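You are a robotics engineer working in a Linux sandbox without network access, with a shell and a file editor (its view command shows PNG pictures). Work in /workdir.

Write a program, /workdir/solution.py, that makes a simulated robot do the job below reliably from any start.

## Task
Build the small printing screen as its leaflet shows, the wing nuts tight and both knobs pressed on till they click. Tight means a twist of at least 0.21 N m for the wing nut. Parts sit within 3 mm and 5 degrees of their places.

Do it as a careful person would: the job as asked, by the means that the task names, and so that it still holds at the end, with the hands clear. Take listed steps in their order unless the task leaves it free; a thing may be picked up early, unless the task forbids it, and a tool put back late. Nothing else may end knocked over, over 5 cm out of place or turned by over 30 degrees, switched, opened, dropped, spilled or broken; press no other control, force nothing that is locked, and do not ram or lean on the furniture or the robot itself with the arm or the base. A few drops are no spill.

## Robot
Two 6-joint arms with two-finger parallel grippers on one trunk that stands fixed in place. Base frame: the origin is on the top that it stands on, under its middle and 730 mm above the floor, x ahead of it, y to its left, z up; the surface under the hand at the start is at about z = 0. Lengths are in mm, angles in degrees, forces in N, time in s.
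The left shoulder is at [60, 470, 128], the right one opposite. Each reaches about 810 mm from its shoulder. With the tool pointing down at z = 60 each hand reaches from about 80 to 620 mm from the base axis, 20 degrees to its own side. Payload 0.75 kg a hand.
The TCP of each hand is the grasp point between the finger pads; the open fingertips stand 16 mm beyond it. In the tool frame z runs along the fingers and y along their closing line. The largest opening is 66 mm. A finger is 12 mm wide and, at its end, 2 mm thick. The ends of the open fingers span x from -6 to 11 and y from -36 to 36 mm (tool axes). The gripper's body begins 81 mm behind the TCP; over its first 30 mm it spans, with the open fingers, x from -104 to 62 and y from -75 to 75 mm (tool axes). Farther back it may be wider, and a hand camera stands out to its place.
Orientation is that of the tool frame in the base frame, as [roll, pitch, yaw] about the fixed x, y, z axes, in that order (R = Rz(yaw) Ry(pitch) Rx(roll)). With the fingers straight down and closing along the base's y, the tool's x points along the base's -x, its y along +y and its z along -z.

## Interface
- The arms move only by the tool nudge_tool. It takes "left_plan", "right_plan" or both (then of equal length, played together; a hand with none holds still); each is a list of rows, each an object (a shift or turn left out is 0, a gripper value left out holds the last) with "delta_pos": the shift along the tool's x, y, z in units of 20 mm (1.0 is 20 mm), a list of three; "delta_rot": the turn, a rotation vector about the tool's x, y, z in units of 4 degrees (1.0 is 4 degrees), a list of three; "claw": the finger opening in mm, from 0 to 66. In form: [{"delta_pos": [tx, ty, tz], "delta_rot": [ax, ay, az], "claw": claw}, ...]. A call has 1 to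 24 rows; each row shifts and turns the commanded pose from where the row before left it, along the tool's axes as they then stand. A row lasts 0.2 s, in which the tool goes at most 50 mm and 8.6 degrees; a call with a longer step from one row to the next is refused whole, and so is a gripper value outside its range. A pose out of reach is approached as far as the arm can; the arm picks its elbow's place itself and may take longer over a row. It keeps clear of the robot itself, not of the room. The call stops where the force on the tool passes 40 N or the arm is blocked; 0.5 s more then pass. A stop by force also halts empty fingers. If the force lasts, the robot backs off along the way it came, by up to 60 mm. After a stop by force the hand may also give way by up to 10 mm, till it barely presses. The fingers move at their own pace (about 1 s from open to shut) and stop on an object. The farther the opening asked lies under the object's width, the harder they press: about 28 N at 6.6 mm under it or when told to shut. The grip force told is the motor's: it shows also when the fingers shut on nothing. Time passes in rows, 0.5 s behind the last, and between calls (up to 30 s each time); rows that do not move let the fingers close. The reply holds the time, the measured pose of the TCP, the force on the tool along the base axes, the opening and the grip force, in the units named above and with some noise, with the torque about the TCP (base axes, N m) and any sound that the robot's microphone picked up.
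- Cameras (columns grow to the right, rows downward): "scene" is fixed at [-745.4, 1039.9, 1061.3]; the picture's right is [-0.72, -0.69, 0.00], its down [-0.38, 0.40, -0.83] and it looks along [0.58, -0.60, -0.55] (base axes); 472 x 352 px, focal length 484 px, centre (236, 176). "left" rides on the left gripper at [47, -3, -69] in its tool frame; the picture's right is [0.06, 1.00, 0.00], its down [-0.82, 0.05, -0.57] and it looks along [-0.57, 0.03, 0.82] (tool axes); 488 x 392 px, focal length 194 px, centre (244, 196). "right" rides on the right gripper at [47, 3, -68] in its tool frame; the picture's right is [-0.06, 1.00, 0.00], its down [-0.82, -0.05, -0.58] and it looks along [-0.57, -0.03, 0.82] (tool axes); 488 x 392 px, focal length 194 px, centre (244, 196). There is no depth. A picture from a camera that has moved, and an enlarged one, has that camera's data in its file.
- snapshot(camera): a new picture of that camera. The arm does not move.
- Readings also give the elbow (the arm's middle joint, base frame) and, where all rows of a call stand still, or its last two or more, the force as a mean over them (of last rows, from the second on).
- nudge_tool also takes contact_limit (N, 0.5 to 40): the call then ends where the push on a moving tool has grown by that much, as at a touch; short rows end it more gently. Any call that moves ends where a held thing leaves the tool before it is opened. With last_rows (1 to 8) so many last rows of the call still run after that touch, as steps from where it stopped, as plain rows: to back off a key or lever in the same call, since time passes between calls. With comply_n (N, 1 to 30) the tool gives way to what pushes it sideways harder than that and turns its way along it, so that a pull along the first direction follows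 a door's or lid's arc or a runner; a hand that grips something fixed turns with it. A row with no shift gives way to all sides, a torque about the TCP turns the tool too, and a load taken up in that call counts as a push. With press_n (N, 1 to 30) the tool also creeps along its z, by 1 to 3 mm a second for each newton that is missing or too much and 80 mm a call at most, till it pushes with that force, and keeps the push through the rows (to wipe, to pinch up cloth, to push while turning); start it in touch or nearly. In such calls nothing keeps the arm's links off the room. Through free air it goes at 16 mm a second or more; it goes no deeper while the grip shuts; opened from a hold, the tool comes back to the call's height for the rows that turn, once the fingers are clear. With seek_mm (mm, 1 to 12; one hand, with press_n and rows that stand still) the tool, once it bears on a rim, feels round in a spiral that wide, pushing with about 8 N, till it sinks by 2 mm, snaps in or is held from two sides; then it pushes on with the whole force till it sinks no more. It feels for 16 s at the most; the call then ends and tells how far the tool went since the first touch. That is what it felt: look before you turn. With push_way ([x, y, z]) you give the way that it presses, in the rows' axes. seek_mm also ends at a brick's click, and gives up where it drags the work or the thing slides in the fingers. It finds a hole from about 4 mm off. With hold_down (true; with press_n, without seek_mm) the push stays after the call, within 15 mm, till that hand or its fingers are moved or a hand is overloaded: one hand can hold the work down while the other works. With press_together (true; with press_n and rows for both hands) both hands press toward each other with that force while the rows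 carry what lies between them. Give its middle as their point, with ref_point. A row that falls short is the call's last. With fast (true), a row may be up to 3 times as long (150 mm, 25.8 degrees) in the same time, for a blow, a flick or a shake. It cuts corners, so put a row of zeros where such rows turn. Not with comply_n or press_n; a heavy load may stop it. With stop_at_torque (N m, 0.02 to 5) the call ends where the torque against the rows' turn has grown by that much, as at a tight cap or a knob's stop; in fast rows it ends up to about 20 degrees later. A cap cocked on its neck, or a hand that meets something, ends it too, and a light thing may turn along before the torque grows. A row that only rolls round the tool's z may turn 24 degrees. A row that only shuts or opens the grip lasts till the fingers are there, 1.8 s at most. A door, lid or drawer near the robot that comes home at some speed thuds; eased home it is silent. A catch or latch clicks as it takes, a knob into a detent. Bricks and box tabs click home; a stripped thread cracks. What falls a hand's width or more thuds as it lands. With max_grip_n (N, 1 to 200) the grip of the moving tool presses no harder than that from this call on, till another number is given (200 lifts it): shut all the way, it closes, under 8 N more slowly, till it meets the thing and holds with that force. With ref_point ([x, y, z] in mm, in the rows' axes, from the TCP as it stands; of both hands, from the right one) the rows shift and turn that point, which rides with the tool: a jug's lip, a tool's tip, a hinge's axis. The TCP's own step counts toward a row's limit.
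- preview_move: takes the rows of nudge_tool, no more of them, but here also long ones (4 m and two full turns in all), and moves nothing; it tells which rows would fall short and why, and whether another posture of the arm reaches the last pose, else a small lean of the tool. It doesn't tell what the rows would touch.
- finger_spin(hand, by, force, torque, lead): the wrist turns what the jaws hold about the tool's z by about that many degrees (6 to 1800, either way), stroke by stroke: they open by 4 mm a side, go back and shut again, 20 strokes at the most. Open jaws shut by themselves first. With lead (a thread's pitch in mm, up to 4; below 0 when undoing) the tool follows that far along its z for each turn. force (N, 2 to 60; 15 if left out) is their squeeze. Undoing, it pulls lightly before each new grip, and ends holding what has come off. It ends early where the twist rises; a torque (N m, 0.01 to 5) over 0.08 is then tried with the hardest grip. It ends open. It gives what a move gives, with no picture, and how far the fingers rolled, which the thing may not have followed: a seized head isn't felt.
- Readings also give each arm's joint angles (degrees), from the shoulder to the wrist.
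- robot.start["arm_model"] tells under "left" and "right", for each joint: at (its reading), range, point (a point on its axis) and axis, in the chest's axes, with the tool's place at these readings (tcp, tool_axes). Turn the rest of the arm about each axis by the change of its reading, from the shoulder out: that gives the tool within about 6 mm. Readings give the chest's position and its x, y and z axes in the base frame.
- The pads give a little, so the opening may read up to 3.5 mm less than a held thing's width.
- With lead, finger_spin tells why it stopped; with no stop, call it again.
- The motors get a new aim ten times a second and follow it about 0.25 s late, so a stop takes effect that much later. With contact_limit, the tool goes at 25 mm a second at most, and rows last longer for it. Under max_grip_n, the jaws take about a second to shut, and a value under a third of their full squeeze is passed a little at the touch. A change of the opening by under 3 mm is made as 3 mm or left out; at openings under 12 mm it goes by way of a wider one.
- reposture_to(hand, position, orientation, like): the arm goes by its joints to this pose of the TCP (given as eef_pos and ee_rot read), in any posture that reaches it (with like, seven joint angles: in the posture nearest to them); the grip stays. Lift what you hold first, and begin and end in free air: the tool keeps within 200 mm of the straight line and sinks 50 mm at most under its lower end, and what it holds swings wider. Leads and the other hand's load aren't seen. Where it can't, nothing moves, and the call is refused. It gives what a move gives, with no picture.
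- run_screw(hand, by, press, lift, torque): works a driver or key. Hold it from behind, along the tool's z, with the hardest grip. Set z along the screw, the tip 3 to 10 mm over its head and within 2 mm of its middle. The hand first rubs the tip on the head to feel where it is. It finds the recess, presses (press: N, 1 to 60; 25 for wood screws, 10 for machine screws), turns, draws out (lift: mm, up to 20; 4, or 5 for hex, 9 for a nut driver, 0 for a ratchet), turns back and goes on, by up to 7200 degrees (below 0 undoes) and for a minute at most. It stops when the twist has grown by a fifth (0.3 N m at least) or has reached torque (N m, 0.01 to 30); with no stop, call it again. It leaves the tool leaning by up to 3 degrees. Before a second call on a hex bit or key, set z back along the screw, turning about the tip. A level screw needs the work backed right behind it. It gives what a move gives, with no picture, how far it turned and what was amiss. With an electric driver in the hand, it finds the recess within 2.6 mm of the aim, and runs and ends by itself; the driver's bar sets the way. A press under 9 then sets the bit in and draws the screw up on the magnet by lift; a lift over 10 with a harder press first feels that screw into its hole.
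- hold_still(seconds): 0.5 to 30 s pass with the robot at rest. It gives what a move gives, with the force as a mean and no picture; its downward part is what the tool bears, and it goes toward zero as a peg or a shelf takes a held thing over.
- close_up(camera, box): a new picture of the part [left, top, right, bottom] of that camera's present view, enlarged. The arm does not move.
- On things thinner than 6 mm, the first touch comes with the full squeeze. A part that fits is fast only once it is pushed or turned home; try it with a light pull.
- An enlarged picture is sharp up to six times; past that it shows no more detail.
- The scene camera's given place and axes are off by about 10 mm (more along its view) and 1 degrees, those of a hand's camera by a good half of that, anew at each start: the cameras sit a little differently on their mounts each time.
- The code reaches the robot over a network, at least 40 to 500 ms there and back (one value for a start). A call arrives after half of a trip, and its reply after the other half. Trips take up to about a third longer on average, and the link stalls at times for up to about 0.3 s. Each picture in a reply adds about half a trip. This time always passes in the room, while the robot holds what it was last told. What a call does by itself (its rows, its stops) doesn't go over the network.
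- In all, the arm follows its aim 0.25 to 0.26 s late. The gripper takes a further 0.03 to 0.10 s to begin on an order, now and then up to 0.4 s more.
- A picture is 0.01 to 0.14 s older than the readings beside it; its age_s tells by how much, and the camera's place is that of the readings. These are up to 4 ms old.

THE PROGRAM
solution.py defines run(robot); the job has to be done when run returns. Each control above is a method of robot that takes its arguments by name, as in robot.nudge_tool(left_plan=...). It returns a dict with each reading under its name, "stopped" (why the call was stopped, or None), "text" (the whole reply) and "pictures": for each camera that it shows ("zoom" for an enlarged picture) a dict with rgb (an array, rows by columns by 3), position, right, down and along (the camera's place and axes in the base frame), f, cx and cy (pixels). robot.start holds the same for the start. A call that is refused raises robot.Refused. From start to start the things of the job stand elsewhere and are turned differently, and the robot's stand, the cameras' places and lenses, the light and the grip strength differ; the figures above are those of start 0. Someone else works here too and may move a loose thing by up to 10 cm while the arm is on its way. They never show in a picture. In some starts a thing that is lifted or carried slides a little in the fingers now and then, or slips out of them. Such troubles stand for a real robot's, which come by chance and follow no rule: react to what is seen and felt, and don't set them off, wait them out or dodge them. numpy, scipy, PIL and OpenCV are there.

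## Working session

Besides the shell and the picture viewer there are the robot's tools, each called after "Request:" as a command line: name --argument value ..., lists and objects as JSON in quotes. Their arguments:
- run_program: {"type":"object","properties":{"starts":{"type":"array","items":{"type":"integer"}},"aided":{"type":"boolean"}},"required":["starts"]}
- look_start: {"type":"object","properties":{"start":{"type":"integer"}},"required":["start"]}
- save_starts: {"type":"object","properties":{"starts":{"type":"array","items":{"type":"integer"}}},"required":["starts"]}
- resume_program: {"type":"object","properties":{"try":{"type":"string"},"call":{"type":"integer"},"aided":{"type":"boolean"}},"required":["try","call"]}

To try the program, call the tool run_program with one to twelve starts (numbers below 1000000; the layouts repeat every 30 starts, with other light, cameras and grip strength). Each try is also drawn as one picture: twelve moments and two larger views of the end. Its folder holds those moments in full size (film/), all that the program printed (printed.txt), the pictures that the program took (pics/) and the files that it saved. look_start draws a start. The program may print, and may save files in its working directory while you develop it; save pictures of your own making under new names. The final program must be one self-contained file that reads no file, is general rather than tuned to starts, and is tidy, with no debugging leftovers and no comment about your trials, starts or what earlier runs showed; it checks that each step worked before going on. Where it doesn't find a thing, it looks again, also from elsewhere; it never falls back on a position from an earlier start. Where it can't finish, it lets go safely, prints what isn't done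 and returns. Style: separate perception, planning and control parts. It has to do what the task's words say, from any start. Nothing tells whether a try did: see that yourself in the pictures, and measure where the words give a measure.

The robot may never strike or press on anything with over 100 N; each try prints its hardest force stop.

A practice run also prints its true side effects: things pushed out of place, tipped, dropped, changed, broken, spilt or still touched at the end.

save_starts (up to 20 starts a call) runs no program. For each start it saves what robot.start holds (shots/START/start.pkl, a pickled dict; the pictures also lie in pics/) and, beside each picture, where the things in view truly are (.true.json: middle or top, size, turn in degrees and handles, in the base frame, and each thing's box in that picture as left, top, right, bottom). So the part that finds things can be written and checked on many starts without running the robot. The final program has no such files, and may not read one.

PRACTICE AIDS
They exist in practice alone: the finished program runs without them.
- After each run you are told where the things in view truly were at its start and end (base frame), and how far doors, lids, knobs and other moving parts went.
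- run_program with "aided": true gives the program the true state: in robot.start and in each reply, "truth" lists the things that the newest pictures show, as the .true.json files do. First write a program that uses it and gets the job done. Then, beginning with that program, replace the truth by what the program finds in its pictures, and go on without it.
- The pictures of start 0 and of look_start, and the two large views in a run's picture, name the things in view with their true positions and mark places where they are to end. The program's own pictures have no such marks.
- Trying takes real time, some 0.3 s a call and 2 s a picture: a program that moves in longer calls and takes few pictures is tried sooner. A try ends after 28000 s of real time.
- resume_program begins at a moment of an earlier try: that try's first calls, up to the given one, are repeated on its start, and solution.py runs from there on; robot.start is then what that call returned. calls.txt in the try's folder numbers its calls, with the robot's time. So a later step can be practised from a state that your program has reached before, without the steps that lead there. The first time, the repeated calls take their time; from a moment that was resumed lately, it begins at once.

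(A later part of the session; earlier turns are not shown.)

```bash
cd /workdir; cat > /tmp/t.py <<'EOF'
import pickle,sys
sys.path.insert(0,'dev')
from lib0 import *
from plot import plot
S=[];rows=[]
for s in (0,7):
    log=pickle.load(open(f'runs/012_start{s}/log.pkl','rb'))
    for side in ('right','left'):
        D=[e for e in log if e['side']==side]; lag=np.array([e['qc']-e['q'] for e in D]); S.append(lag)
        for k in range(5):
            l=lag[k*32:k*32+32]; a=l[12:16].mean(0); b=l[23:27].mean(0); g=grav(side,D[k*32]['q'])
            rows.append((g,(a+b)/2,np.abs(a-b)/2))
            if side=='right': print(s,side,'g',g[1:5],'mid',(a+b)/2,'half',np.abs(a-b)/2)
G,Mi,H=[np.array(x) for x in zip(*rows)]
for j in range(6):
    A=np.c_[np.ones(len(G)),G[:,j]]; c=np.linalg.lstsq(A,Mi[:,j])[0]; A2=np.abs(A); d=np.linalg.lstsq(A2,H[:,j])[0]
    print(j,'mid',c.round(3).tolist(),(A@c-Mi[:,j]).std().round(3),'half',d.round(3).tolist(),(A2@d-H[:,j]).std().round(3))
plot([(f'q{j+1}',[l[:,j] for l in S]) for j in range(6)],'/tmp/a.png',w=1400,h=160)
EOF
python3 /tmp/t.py
```

```text
0 right g [ 7.13  3.52 -0.   -0.01] mid [ 0.02 -1.08 -0.4   0.02 -0.04  0.07] half [0.04 0.77 0.34 0.36 0.2  0.11]
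0 right g [ 8.97  3.58 -0.   -0.02] mid [-0.   -1.18 -0.68  0.04  0.15  0.04] half [0.16 0.84 0.21 0.16 0.13 0.28]
0 right g [ 3.65  3.34 -0.   -0.02] mid [-0.   -0.67 -0.45 -0.1   0.07 -0.  ] half [0.03 0.53 0.49 0.13 0.42 0.01]
0 right g [ 7.09  3.28 -0.27 -0.2 ] mid [ 0.   -1.01 -0.36  0.17  0.06  0.04] half [0.11 0.86 0.54 0.11 0.33 0.14]
0 right g [5.05 3.55 0.06 0.3 ] mid [ 0.03 -0.81 -0.45 -0.18 -0.2   0.21] half [0.13 0.71 0.51 0.15 0.3  0.05]
7 right g [ 7.12  3.52 -0.   -0.01] mid [ 0.03 -1.15 -0.4  -0.05  0.    0.01] half [0.16 0.77 0.54 0.17 0.3  0.12]
7 right g [ 8.93  3.59 -0.   -0.02] mid [-0.06 -1.42 -0.25  0.04 -0.17  0.07] half [0.14 1.05 0.51 0.21 0.3  0.22]
7 right g [ 3.66  3.34 -0.   -0.02] mid [ 0.06 -0.71 -0.33 -0.11 -0.03  0.14] half [0.12 0.51 0.44 0.21 0.29 0.03]
7 right g [ 7.06  3.27 -0.27 -0.2 ] mid [ 0.04 -1.02 -0.5   0.14  0.17  0.12] half [0.2  0.86 0.62 0.11 0.35 0.26]
7 right g [5.06 3.55 0.06 0.3 ] mid [ 0.02 -0.81 -0.41 -0.1  -0.25  0.12] half [0.15 0.65 0.5  0.13 0.27 0.08]
0 mid [-0.001, 0.0] 0.046 half [0.123, 0.0] 0.052
1 mid [-0.2, -0.126] 0.065 half [0.23, 0.081] 0.055
2 mid [-0.002, -0.108] 0.111 half [1.195, -0.218] 0.102
3 mid [-0.017, -0.708] 0.083 half [0.197, -0.156] 0.057
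4 mid [-0.049, -0.429] 0.099 half [0.236, -0.0] 0.084
5 mid [0.019, 0.0] 0.105 half [0.126, 0.0] 0.079
```

View /tmp/a.png

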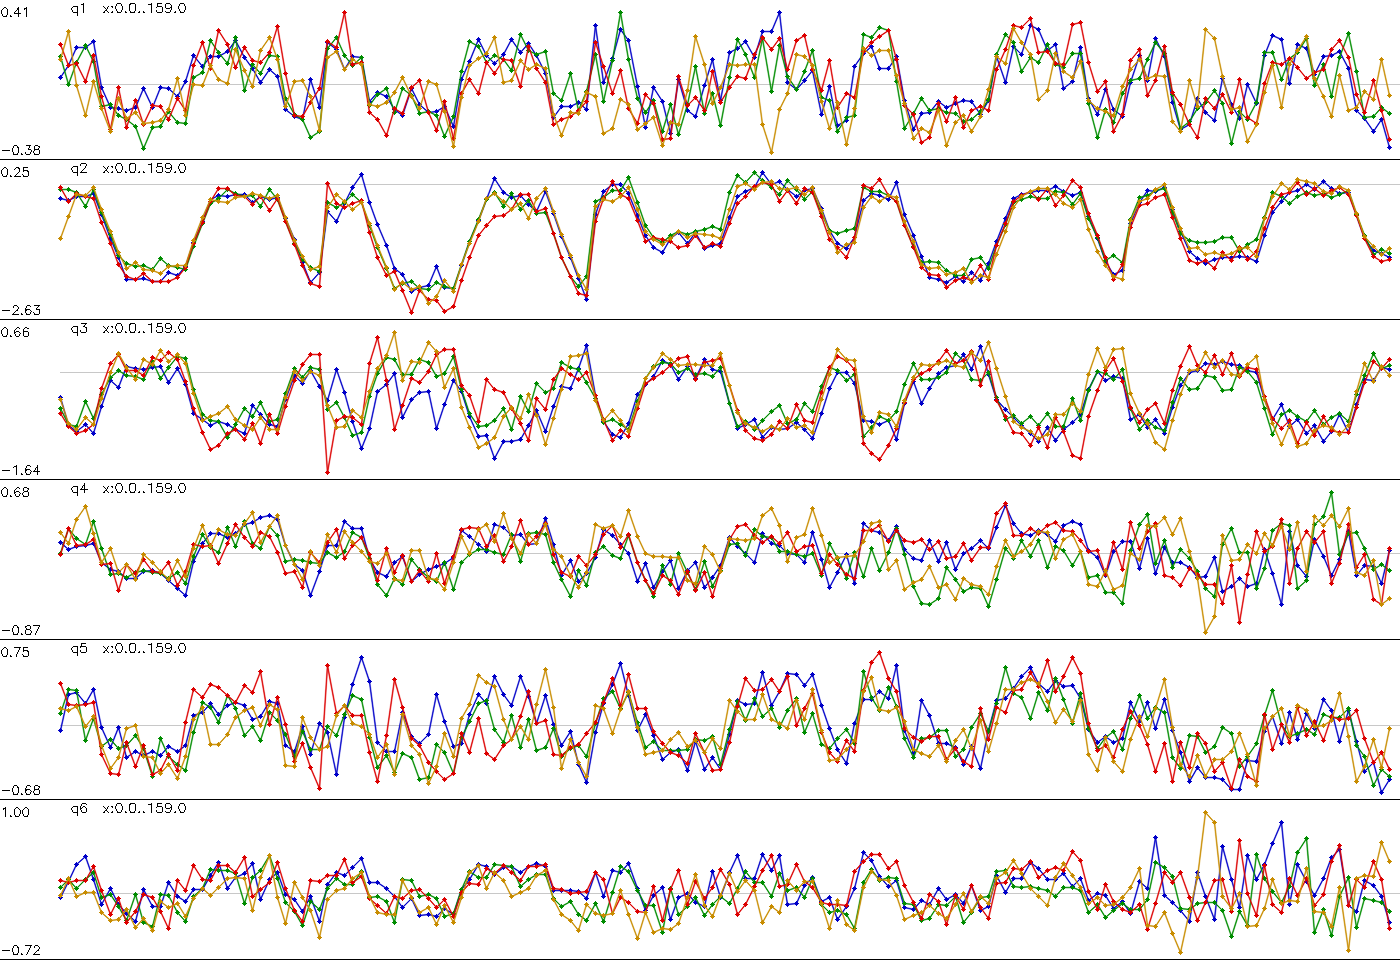

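```bash
cd /workdir; mkdir -p src
cat > src/a_geometry.py <<'EOF'
"""Builds the small printing screen: bars, washers, wing nuts and knobs go on the stencil panel.

Parts of this file, in order: geometry, part models, perception, planning, control, the job.
Lengths are in mm, angles in degrees, poses are 4x4 matrices in the base frame.
"""
import itertools

import cv2
import numpy as np
from scipy.ndimage import map_coordinates
from scipy.optimize import least_squares
from scipy.spatial import ConvexHull
from scipy.spatial.transform import Rotation

# ======================================================================================
# Geometry and arm kinematics
# ======================================================================================


def rot_x(a):
    c, s = np.cos(np.radians(a)), np.sin(np.radians(a))
    return np.array([[1, 0, 0], [0, c, -s], [0, s, c]])


def rot_y(a):
    c, s = np.cos(np.radians(a)), np.sin(np.radians(a))
    return np.array([[c, 0, s], [0, 1, 0], [-s, 0, c]])


def rot_z(a):
    c, s = np.cos(np.radians(a)), np.sin(np.radians(a))
    return np.array([[c, -s, 0], [s, c, 0], [0, 0, 1]])


def rot_of(vector):
    return Rotation.from_rotvec(np.array(vector, float), degrees=True).as_matrix()


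def vector_of(R):
    return Rotation.from_matrix(R).as_rotvec(degrees=True)


def pose(R=None, p=(0, 0, 0)):
    T = np.eye(4)
    if R is not None:
        T[:3, :3] = R
    T[:3, 3] = p
    return T


def shift(x=0.0, y=0.0, z=0.0):
    return pose(None, (x, y, z))


def flat_pose(x, y, yaw, z=0.0):
    return pose(rot_z(yaw), (x, y, z))


def twist(v):
    """The pose of a rotation vector and a shift."""
    return pose(rot_of(v[:3]), v[3:6])


def inverse(T):
    return pose(T[:3, :3].T, -T[:3, :3].T @ T[:3, 3])


def apply(T, X):
    return np.asarray(X, float) @ T[:3, :3].T + T[:3, 3]


def blend(A, B, t):
    R = A[:3, :3] @ rot_of(t * vector_of(A[:3, :3].T @ B[:3, :3]))
    return pose(R, A[:3, 3] + t * (B[:3, 3] - A[:3, 3]))


def pose_error(goal, T):
    """The shift and the turn (base axes) that lead from T to the goal."""
    return np.r_[goal[:3, 3] - T[:3, 3], vector_of(goal[:3, :3] @ T[:3, :3].T)]


def heading(v):
    return float(np.degrees(np.arctan2(v[1], v[0])))


def yaw_of(T):
    return heading(T[:3, 0])


def tilt_of(T):
    return float(np.degrees(np.arccos(np.clip(T[2, 2], -1, 1))))


def wrap(a, period=360.0):
    return (a + period / 2) % period - period / 2


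def norm(v):
    return float(np.linalg.norm(v))


def unit(v):
    return v / (np.linalg.norm(v, axis=-1, keepdims=True) + 1e-12)


def tool_pose(p, yaw, lean=0.0):
    """Fingers down, camera looking toward `yaw`; a positive lean lowers the camera's side."""
    return pose(rot_z(yaw) @ rot_y(180.0 - lean), p)


SHOULDER = {"left": np.array([60.0, 470.0, 128.0]), "right": np.array([60.0, -470.0, 128.0])}
UPPER_ARM, ELBOW_OFFSET, FOREARM, HAND = 305.85, 11.227, 300.0, 199.8
JOINT_LOW = np.array([-170.0, -98.0, 24.0, -170.0, 12.0, -171.0])
JOINT_HIGH = np.array([170.0, 66.0, 170.0, 170.0, 122.0, 171.0])
JOINT_SIGN = {"left": np.array([-1, 1, 1, -1, 1, -1]), "right": np.ones(6)}


def chain(side, q):
    """The tool's pose, and a point and the axis of each joint."""
    base = rot_z(q[0])
    shoulder = SHOULDER[side]
    elbow = shoulder + base @ rot_y(q[1] + ELBOW_OFFSET)[:, 2] * UPPER_ARM
    fore = base @ rot_y(q[1] + q[2])
    wrist = elbow + fore[:, 2] * FOREARM
    bent = fore @ rot_z(q[3]) @ rot_y(q[4])
    points = np.array([shoulder, shoulder, elbow, wrist, wrist, wrist])
    axes = np.array([base[:, 2], base[:, 1], base[:, 1], fore[:, 2], bent[:, 1], bent[:, 2]])
    return pose(bent @ rot_z(q[5]), wrist + bent[:, 2] * HAND), points, axes


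def forward(side, q):
    return chain(side, q)[0]


def solve_joints(side, T):
    """The elbow-up joint angles for a tool pose, or None beyond the arm's length."""
    w = T[:3, 3] - T[:3, 2] * HAND - SHOULDER[side]
    cosine = (w @ w - UPPER_ARM ** 2 - FOREARM ** 2) / (2 * UPPER_ARM * FOREARM)
    if abs(cosine) > 1:
        return None
    bend = np.arccos(cosine)
    upper = np.arctan2(np.hypot(w[0], w[1]), w[2]) - np.arctan2(
        FOREARM * np.sin(bend), UPPER_ARM + FOREARM * cosine)
    q = [heading(w), np.degrees(upper) - ELBOW_OFFSET, np.degrees(bend) + ELBOW_OFFSET]
    M = (rot_z(q[0]) @ rot_y(q[1] + q[2])).T @ T[:3, :3]
    return np.array(q + [heading(M[:, 2]), tilt_of(M), heading((-M[2, 0], M[2, 1]))])


def within_limits(q, margin=0.0):
    return q is not None and bool(np.all(q > JOINT_LOW + margin) and np.all(q < JOINT_HIGH - margin))


def jacobian(side, q):
    """Shift (mm) and turn (degrees) of the tool for each degree of each joint."""
    T, points, axes = chain(side, q)
    return np.vstack([np.radians(np.cross(axes, T[:3, 3] - points)).T, axes.T])


def gravity_load(side, q):
    """About the torque (N m) that the arm's weight puts on each joint."""
    T, points, axes = chain(side, q)
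    masses = ((0.3 * points[1] + 0.7 * points[2], 0.8, 2), ((points[2] + points[3]) / 2, 0.85, 3),
              (points[3] + 85 * T[:3, 2], 0.8, 6))
    load = np.zeros(6)
    for centre, mass, joints in masses:
        arm = centre - points[:joints]
        load[:joints] += 9.81e-3 * mass * (arm[:, 0] * axes[:joints, 1] - arm[:, 1] * axes[:joints, 0])
    return load
EOF
cat > dev/t_servo.py <<'EOF'
import pickle
class Arm:
    def __init__(self, robot, side, st):
        self.robot,self.side,self.st=robot,side,st
        self.take(st); self.command=self.read.copy(); self.slack=np.zeros((2,6)); self.log=[]
    def take(self,r):
        s=self.side
        self.read=pose(Rotation.from_euler('xyz',r[s+'_ee_rot'],degrees=True).as_matrix(),r[s+'_eef_pos'])
        q=np.array(r[s+'_joint angles'])[[0,1,3,4,5,6]]*JOINT_SIGN[s]
        W=1/np.array([.08,.08,.08,.04,.04,.04]); J=jacobian(s,q)*W[:,None]
        self.q=q+np.linalg.solve(J.T@J+np.eye(6)/.04**2,J.T@(W*pose_error(self.read,forward(s,q))))
    def band(self,q):
        g=gravity_load(self.side,q)
        mid=np.array([0,-.2-.126*g[1],-.115*g[2],-.7*g[3],-.43*g[4],0])
        half=np.array([.17,.23+.081*abs(g[1]),.47,.2,.28,.17])
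        return mid,half
    def send(self,qs,wait=0):
        rows=[]
        for q in qs:
            T=forward(self.side,q); D=inverse(self.command)@T; self.command=T
            rows.append(dict(delta_pos=(D[:3,3]/20).tolist(),delta_rot=(vector_of(D[:3,:3])/4).tolist()))
        r=self.robot.nudge_tool(**{self.side+'_plan':rows+[{}]*wait}); self.take(r); self.qc=qs[-1]
        if r['stopped']: print(r['stopped'])
    def settle(self,goal,tol,tries=12,wait=1):
        subsets=[np.array(s,bool) for s in itertools.product((0,1),repeat=6) if any(s)]
        extra=np.zeros((2,6)); hist=[]
        for k in range(tries):
            e=pose_error(goal,self.read); hist.append(e)
            mid,half=self.band(self.q)
            if np.hypot(*(e[:2]/tol[0]))<1 and np.all(np.abs(e[2:])<tol[2:]): break
            J=jacobian(self.side,self.q)/tol[:,None]; lever=np.linalg.norm(J,axis=0); best=None
            for s in subsets:
                dq=np.zeros(6); dq[s]=np.linalg.lstsq(J[:,s],e/tol,rcond=None)[0]
                noise=np.minimum(.09,.025+.4*np.abs(dq))*s
                cost=np.sum((J@dq-e/tol)**2)+np.sum((noise*lever)**2)
                if best is None or cost<best[0]: best=(cost,dq)
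            dq=best[1]; sg=np.sign(dq); side=(sg>0).astype(int); idx=np.arange(6)
            q0=self.q.copy(); edge=q0+mid+sg*(half+extra[side,idx])
            goalq=edge+dq*.9
            n=int(np.clip(np.ceil(np.abs(dq).max()/.25),1,8))
            self.send([edge-sg*half*.3]+[edge+dq*.9*t for t in np.arange(1,n+1)/n],wait)
            short=(dq-(self.q-q0))*sg
            extra[side,idx]+=np.abs(sg)*np.where((self.q-q0)*sg<.03,np.maximum(.05,np.minimum(.7*short,.2)),np.clip(.5*short,-.15,.15))
            self.log.append((q0,goalq,self.q.copy(),dq,mid,half))
        self.send([self.q+mid],wait); hist.append(pose_error(goal,self.read))
        return hist
def run(robot):
    A=Arm(robot,'right',robot.start); rng=np.random.default_rng(0); out=[]
    for p0,yaw in (([330,-100,130],20),([430,-90,130],60),([260,-260,130],0)):
        T0=tool_pose(p0,yaw)
        r=robot.reposture_to(hand='right',position=p0,orientation=Rotation.from_matrix(T0[:3,:3]).as_euler('xyz',degrees=True).tolist(),like=robot.start['right_joint angles']); A.take(r); A.command=T0
        for n in range(8):
            goal=tool_pose(p0+rng.uniform(-6,6,3),yaw+rng.uniform(-2,2))
            h=A.settle(goal,np.array([.35,.35,1.0,.4,.4,.2]))
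            print(len(h)-2,' '.join('%.1f'%np.hypot(*e[:2]) for e in h),'|',np.round(h[-1][2:],2).tolist())
    pickle.dump(A.log,open('log.pkl','wb'))
EOF
cat src/a_geometry.py dev/t_servo.py > solution.py
```

```text
(no output)
```

Request:
run_program --starts '[7]'

```text
start 7: the program ran to its end; ended at 358 s after 265 calls; force stops 0; side effects: none; picture: runs/013_start7/film.png
truly, at the start (base frame, mm): stencil panel middle [298.0, 8.0, 15.0], turned 158.0 degrees; long frame bar middle [271.0, 230.0, 10.0], turned -7.0 degrees; short frame bar middle [414.0, -190.0, 16.0], turned -2.0 degrees; long frame bar middle [515.0, 111.0, 10.0], turned -77.0 degrees; short frame bar middle [385.0, -245.0, 16.0], turned -2.0 degrees; washer middle [487.0, 421.0, 18.0], turned -117.0 degrees; washer middle [460.0, 367.0, 18.0], turned -117.0 degrees; washer middle [550.0, 389.0, 18.0], turned -117.0 degrees; washer middle [522.0, 335.0, 18.0], turned -117.0 degrees; lifting knob middle [194.0, -240.0, 15.0], turned -158.0 degrees; lifting knob middle [311.0, -482.0, 15.0], turned 72.0 degrees; wing nut middle [255.0, -323.0, 7.0], turned -94.0 degrees; wing nut middle [210.0, -290.0, 7.0], turned -26.0 degrees; wing nut middle [316.0, -381.0, 7.0], turned 73.0 degrees; screen leaflet middle [670.0, 29.0, 133.0], turned -90.0 degrees; washer rest middle [505.0, 378.0, 9.0], turned -117.0 degrees
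truly, at the end (base frame, mm): stencil panel middle [298.0, 8.0, 15.0], turned 158.0 degrees; long frame bar middle [271.0, 230.0, 10.0], turned -7.0 degrees; short frame bar middle [414.0, -190.0, 16.0], turned -2.0 degrees; long frame bar middle [515.0, 111.0, 10.0], turned -77.0 degrees; short frame bar middle [385.0, -245.0, 16.0], turned -2.0 degrees; washer middle [487.0, 421.0, 18.0], turned -117.0 degrees; washer middle [460.0, 367.0, 18.0], turned -117.0 degrees; washer middle [550.0, 389.0, 18.0], turned -117.0 degrees; washer middle [522.0, 335.0, 18.0], turned -117.0 degrees; lifting knob middle [194.0, -240.0, 15.0], turned -158.0 degrees; lifting knob middle [311.0, -482.0, 15.0], turned 72.0 degrees; wing nut middle [518.0, -315.0, 7.0], turned -121.0 degrees; wing nut middle [255.0, -323.0, 7.0], turned -94.0 degrees; wing nut middle [210.0, -290.0, 7.0], turned -26.0 degrees; wing nut middle [316.0, -381.0, 7.0], turned 73.0 degrees; screen leaflet middle [670.0, 29.0, 133.0], turned -90.0 degrees
5 1.5 0.5 0.6 1.5 0.5 0.3 0.2 | [-0.51, 0.22, 0.28, -0.03]
11 8.0 2.4 1.1 0.7 0.8 0.7 0.5 0.9 0.5 0.9 0.2 0.3 0.8 | [0.88, -0.17, -0.39, 0.22]
10 4.0 1.7 0.7 0.4 0.4 0.5 1.2 0.6 0.6 0.5 0.2 0.2 | [-0.11, -0.16, -0.16, -0.09]
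10 11.6 1.5 1.8 0.8 1.3 0.7 1.3 1.5 0.9 1.8 0.3 0.1 | [0.56, -0.0, 0.32, 0.0]
11 6.0 0.7 1.0 0.9 0.5 0.5 0.9 0.2 0.6 0.3 0.4 1.1 0.2 | [0.2, -0.85, -0.3, -0.01]
11 11.2 1.6 0.4 0.2 0.3 0.5 0.4 0.6 0.7 0.2 0.6 0.5 1.4 | [0.55, -0.61, -0.66, -0.01]
11 9.0 3.1 0.1 0.1 0.2 0.4 1.4 1.1 0.4 0.6 0.4 0.7 0.5 | [-0.53, 0.33, 0.24, -0.28]
4 3.4 0.3 0.8 1.2 0.3 0.3 | [0.36, -0.1, 0.28, -0.14]
11 6.1 2.2 0.0 0.9 0.7 0.2 1.2 0.7 1.4 0.1 0.5 0.5 0.8 | [0.2, -0.6, -0.23, -0.26]
11 3.9 0.9 2.0 0.9 0.8 0.7 1.5 0.4 1.0 0.9 1.4 1.2 0.4 | [2.41, 0.02, -0.36, -0.07]
11 6.5 1.2 1.0 1.6 0.5 1.5 3.1 1.1 1.1 1.1 0.9 0.1 0.6 | [0.23, -0.58, -0.0, -0.05]
11 6.9 1.0 1.0 0.8 1.0 0.8 1.2 0.0 0.5 0.2 0.5 1.4 0.8 | [1.13, -0.57, -0.6, 0.19]
11 2.9 2.1 0.8 0.9 0.3 0.5 1.0 2.5 0.6 1.7 1.1 0.6 0.8 | [-1.15, 0.09, -0.05, 0.06]
11 12.6 1.9 0.8 0.4 1.7 0.9 0.3 0.2 1.2 0.4 1.8 1.0 1.3 | [-2.97, -0.03, 0.14, 0.0]
11 8.9 1.9 0.4 0.2 1.9 1.1 0.9 1.3 0.5 0.4 1.9 0.9 0.6 | [2.47, -0.37, -0.59, 0.01]
8 7.7 1.2 1.0 0.5 0.9 0.6 1.5 0.8 0.1 0.6 | [0.19, -0.17, 0.1, 0.02]
6 4.4 0.7 0.6 1.2 0.8 1.3 0.1 0.3 | [0.09, -0.2, -0.11, -0.13]
11 6.6 0.4 1.9 0.6 1.7 1.3 0.4 1.4 0.4 0.4 0.9 0.7 0.3 | [-0.15, -0.2, -0.01, 0.01]
5 10.2 2.1 0.3 2.1 0.4 0.3 0.3 | [-0.5, -0.2, 0.3, 0.1]
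3 2.2 0.6 0.7 0.3 0.3 | [-0.11, 0.1, 0.1, -0.06]
11 6.1 1.1 0.9 0.8 1.0 1.2 0.8 0.9 0.8 0.0 0.0 0.0 0.1 | [-0.55, 0.4, -0.09, 0.04]
11 5.0 1.2 0.9 1.4 0.5 0.4 0.8 0.5 1.2 0.7 0.6 0.6 0.7 | [-0.57, 0.0, -0.1, 0.43]
11 4.2 1.0 0.3 0.2 0.6 0.1 0.1 0.4 0.5 0.1 0.1 0.2 0.2 | [-0.67, -0.08, -0.7, 0.07]
7 1.9 0.6 0.5 0.4 0.6 0.9 0.4 0.1 0.1 | [-0.33, 0.21, -0.29, 0.03]
```

```bash
cd /workdir && ls . dev src runs && cat src/a_geometry.py && cat dev/t_servo.py
```

```text
.:
dev
pics
runs
shots
solution.py
src
start0

dev:
fitall.py
fitarm.py
fits.pkl
leaf.pkl
lib0.py
mont.py
plot.py
t_servo.py
vis0.py

runs:
002_start1
004_start0
005_start0
006_start0
007_start0
008_start0
008_start1
008_start2
009_start0
009_start1
009_start2
009_start3
010_start0
010_start5
011_start0
012_start0
012_start7
013_start7

src:
a_geometry.py
"""Builds the small printing screen: bars, washers, wing nuts and knobs go on the stencil panel.

Parts of this file, in order: geometry, part models, perception, planning, control, the job.
Lengths are in mm, angles in degrees, poses are 4x4 matrices in the base frame.
"""
import itertools

import cv2
import numpy as np
from scipy.ndimage import map_coordinates
from scipy.optimize import least_squares
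from scipy.spatial import ConvexHull
from scipy.spatial.transform import Rotation

# ======================================================================================
# Geometry and arm kinematics
# ======================================================================================


def rot_x(a):
    c, s = np.cos(np.radians(a)), np.sin(np.radians(a))
    return np.array([[1, 0, 0], [0, c, -s], [0, s, c]])


def rot_y(a):
    c, s = np.cos(np.radians(a)), np.sin(np.radians(a))
    return np.array([[c, 0, s], [0, 1, 0], [-s, 0, c]])


def rot_z(a):
    c, s = np.cos(np.radians(a)), np.sin(np.radians(a))
    return np.array([[c, -s, 0], [s, c, 0], [0, 0, 1]])


def rot_of(vector):
    return Rotation.from_rotvec(np.array(vector, float), degrees=True).as_matrix()


def vector_of(R):
    return Rotation.from_matrix(R).as_rotvec(degrees=True)


def pose(R=None, p=(0, 0, 0)):
    T = np.eye(4)
    if R is not None:
        T[:3, :3] = R
    T[:3, 3] = p
    return T


def shift(x=0.0, y=0.0, z=0.0):
    return pose(None, (x, y, z))


def flat_pose(x, y, yaw, z=0.0):
    return pose(rot_z(yaw), (x, y, z))


def twist(v):
    """The pose of a rotation vector and a shift."""
    return pose(rot_of(v[:3]), v[3:6])


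def inverse(T):
    return pose(T[:3, :3].T, -T[:3, :3].T @ T[:3, 3])


def apply(T, X):
    return np.asarray(X, float) @ T[:3, :3].T + T[:3, 3]


def blend(A, B, t):
    R = A[:3, :3] @ rot_of(t * vector_of(A[:3, :3].T @ B[:3, :3]))
    return pose(R, A[:3, 3] + t * (B[:3, 3] - A[:3, 3]))


def pose_error(goal, T):
    """The shift and the turn (base axes) that lead from T to the goal."""
    return np.r_[goal[:3, 3] - T[:3, 3], vector_of(goal[:3, :3] @ T[:3, :3].T)]


def heading(v):
    return float(np.degrees(np.arctan2(v[1], v[0])))


def yaw_of(T):
    return heading(T[:3, 0])


def tilt_of(T):
    return float(np.degrees(np.arccos(np.clip(T[2, 2], -1, 1))))


def wrap(a, period=360.0):
    return (a + period / 2) % period - period / 2


def norm(v):
    return float(np.linalg.norm(v))


def unit(v):
    return v / (np.linalg.norm(v, axis=-1, keepdims=True) + 1e-12)


def tool_pose(p, yaw, lean=0.0):
    """Fingers down, camera looking toward `yaw`; a positive lean lowers the camera's side."""
    return pose(rot_z(yaw) @ rot_y(180.0 - lean), p)


SHOULDER = {"left": np.array([60.0, 470.0, 128.0]), "right": np.array([60.0, -470.0, 128.0])}
UPPER_ARM, ELBOW_OFFSET, FOREARM, HAND = 305.85, 11.227, 300.0, 199.8
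JOINT_LOW = np.array([-170.0, -98.0, 24.0, -170.0, 12.0, -171.0])
JOINT_HIGH = np.array([170.0, 66.0, 170.0, 170.0, 122.0, 171.0])
JOINT_SIGN = {"left": np.array([-1, 1, 1, -1, 1, -1]), "right": np.ones(6)}


def chain(side, q):
    """The tool's pose, and a point and the axis of each joint."""
    base = rot_z(q[0])
    shoulder = SHOULDER[side]
    elbow = shoulder + base @ rot_y(q[1] + ELBOW_OFFSET)[:, 2] * UPPER_ARM
    fore = base @ rot_y(q[1] + q[2])
    wrist = elbow + fore[:, 2] * FOREARM
    bent = fore @ rot_z(q[3]) @ rot_y(q[4])
    points = np.array([shoulder, shoulder, elbow, wrist, wrist, wrist])
    axes = np.array([base[:, 2], base[:, 1], base[:, 1], fore[:, 2], bent[:, 1], bent[:, 2]])
    return pose(bent @ rot_z(q[5]), wrist + bent[:, 2] * HAND), points, axes


def forward(side, q):
    return chain(side, q)[0]


def solve_joints(side, T):
    """The elbow-up joint angles for a tool pose, or None beyond the arm's length."""
    w = T[:3, 3] - T[:3, 2] * HAND - SHOULDER[side]
    cosine = (w @ w - UPPER_ARM ** 2 - FOREARM ** 2) / (2 * UPPER_ARM * FOREARM)
    if abs(cosine) > 1:
        return None
    bend = np.arccos(cosine)
    upper = np.arctan2(np.hypot(w[0], w[1]), w[2]) - np.arctan2(
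        FOREARM * np.sin(bend), UPPER_ARM + FOREARM * cosine)
    q = [heading(w), np.degrees(upper) - ELBOW_OFFSET, np.degrees(bend) + ELBOW_OFFSET]
    M = (rot_z(q[0]) @ rot_y(q[1] + q[2])).T @ T[:3, :3]
    return np.array(q + [heading(M[:, 2]), tilt_of(M), heading((-M[2, 0], M[2, 1]))])


def within_limits(q, margin=0.0):
    return q is not None and bool(np.all(q > JOINT_LOW + margin) and np.all(q < JOINT_HIGH - margin))


def jacobian(side, q):
    """Shift (mm) and turn (degrees) of the tool for each degree of each joint."""
    T, points, axes = chain(side, q)
    return np.vstack([np.radians(np.cross(axes, T[:3, 3] - points)).T, axes.T])


def gravity_load(side, q):
    """About the torque (N m) that the arm's weight puts on each joint."""
    T, points, axes = chain(side, q)
    masses = ((0.3 * points[1] + 0.7 * points[2], 0.8, 2), ((points[2] + points[3]) / 2, 0.85, 3),
              (points[3] + 85 * T[:3, 2], 0.8, 6))
    load = np.zeros(6)
    for centre, mass, joints in masses:
        arm = centre - points[:joints]
        load[:joints] += 9.81e-3 * mass * (arm[:, 0] * axes[:joints, 1] - arm[:, 1] * axes[:joints, 0])
    return load
import pickle
class Arm:
    def __init__(self, robot, side, st):
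        self.robot,self.side,self.st=robot,side,st
        self.take(st); self.command=self.read.copy(); self.slack=np.zeros((2,6)); self.log=[]
    def take(self,r):
        s=self.side
        self.read=pose(Rotation.from_euler('xyz',r[s+'_ee_rot'],degrees=True).as_matrix(),r[s+'_eef_pos'])
        q=np.array(r[s+'_joint angles'])[[0,1,3,4,5,6]]*JOINT_SIGN[s]
        W=1/np.array([.08,.08,.08,.04,.04,.04]); J=jacobian(s,q)*W[:,None]
        self.q=q+np.linalg.solve(J.T@J+np.eye(6)/.04**2,J.T@(W*pose_error(self.read,forward(s,q))))
    def band(self,q):
        g=gravity_load(self.side,q)
        mid=np.array([0,-.2-.126*g[1],-.115*g[2],-.7*g[3],-.43*g[4],0])
        half=np.array([.17,.23+.081*abs(g[1]),.47,.2,.28,.17])
        return mid,half
    def send(self,qs,wait=0):
        rows=[]
        for q in qs:
            T=forward(self.side,q); D=inverse(self.command)@T; self.command=T
            rows.append(dict(delta_pos=(D[:3,3]/20).tolist(),delta_rot=(vector_of(D[:3,:3])/4).tolist()))
        r=self.robot.nudge_tool(**{self.side+'_plan':rows+[{}]*wait}); self.take(r); self.qc=qs[-1]
        if r['stopped']: print(r['stopped'])
    def settle(self,goal,tol,tries=12,wait=1):
        subsets=[np.array(s,bool) for s in itertools.product((0,1),repeat=6) if any(s)]
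        extra=np.zeros((2,6)); hist=[]
        for k in range(tries):
            e=pose_error(goal,self.read); hist.append(e)
            mid,half=self.band(self.q)
            if np.hypot(*(e[:2]/tol[0]))<1 and np.all(np.abs(e[2:])<tol[2:]): break
            J=jacobian(self.side,self.q)/tol[:,None]; lever=np.linalg.norm(J,axis=0); best=None
            for s in subsets:
                dq=np.zeros(6); dq[s]=np.linalg.lstsq(J[:,s],e/tol,rcond=None)[0]
                noise=np.minimum(.09,.025+.4*np.abs(dq))*s
                cost=np.sum((J@dq-e/tol)**2)+np.sum((noise*lever)**2)
                if best is None or cost<best[0]: best=(cost,dq)
            dq=best[1]; sg=np.sign(dq); side=(sg>0).astype(int); idx=np.arange(6)
            q0=self.q.copy(); edge=q0+mid+sg*(half+extra[side,idx])
            goalq=edge+dq*.9
            n=int(np.clip(np.ceil(np.abs(dq).max()/.25),1,8))
            self.send([edge-sg*half*.3]+[edge+dq*.9*t for t in np.arange(1,n+1)/n],wait)
            short=(dq-(self.q-q0))*sg
            extra[side,idx]+=np.abs(sg)*np.where((self.q-q0)*sg<.03,np.maximum(.05,np.minimum(.7*short,.2)),np.clip(.5*short,-.15,.15))
            self.log.append((q0,goalq,self.q.copy(),dq,mid,half))
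        self.send([self.q+mid],wait); hist.append(pose_error(goal,self.read))
        return hist
def run(robot):
    A=Arm(robot,'right',robot.start); rng=np.random.default_rng(0); out=[]
    for p0,yaw in (([330,-100,130],20),([430,-90,130],60),([260,-260,130],0)):
        T0=tool_pose(p0,yaw)
        r=robot.reposture_to(hand='right',position=p0,orientation=Rotation.from_matrix(T0[:3,:3]).as_euler('xyz',degrees=True).tolist(),like=robot.start['right_joint angles']); A.take(r); A.command=T0
        for n in range(8):
            goal=tool_pose(p0+rng.uniform(-6,6,3),yaw+rng.uniform(-2,2))
            h=A.settle(goal,np.array([.35,.35,1.0,.4,.4,.2]))
            print(len(h)-2,' '.join('%.1f'%np.hypot(*e[:2]) for e in h),'|',np.round(h[-1][2:],2).tolist())
    pickle.dump(A.log,open('log.pkl','wb'))
```

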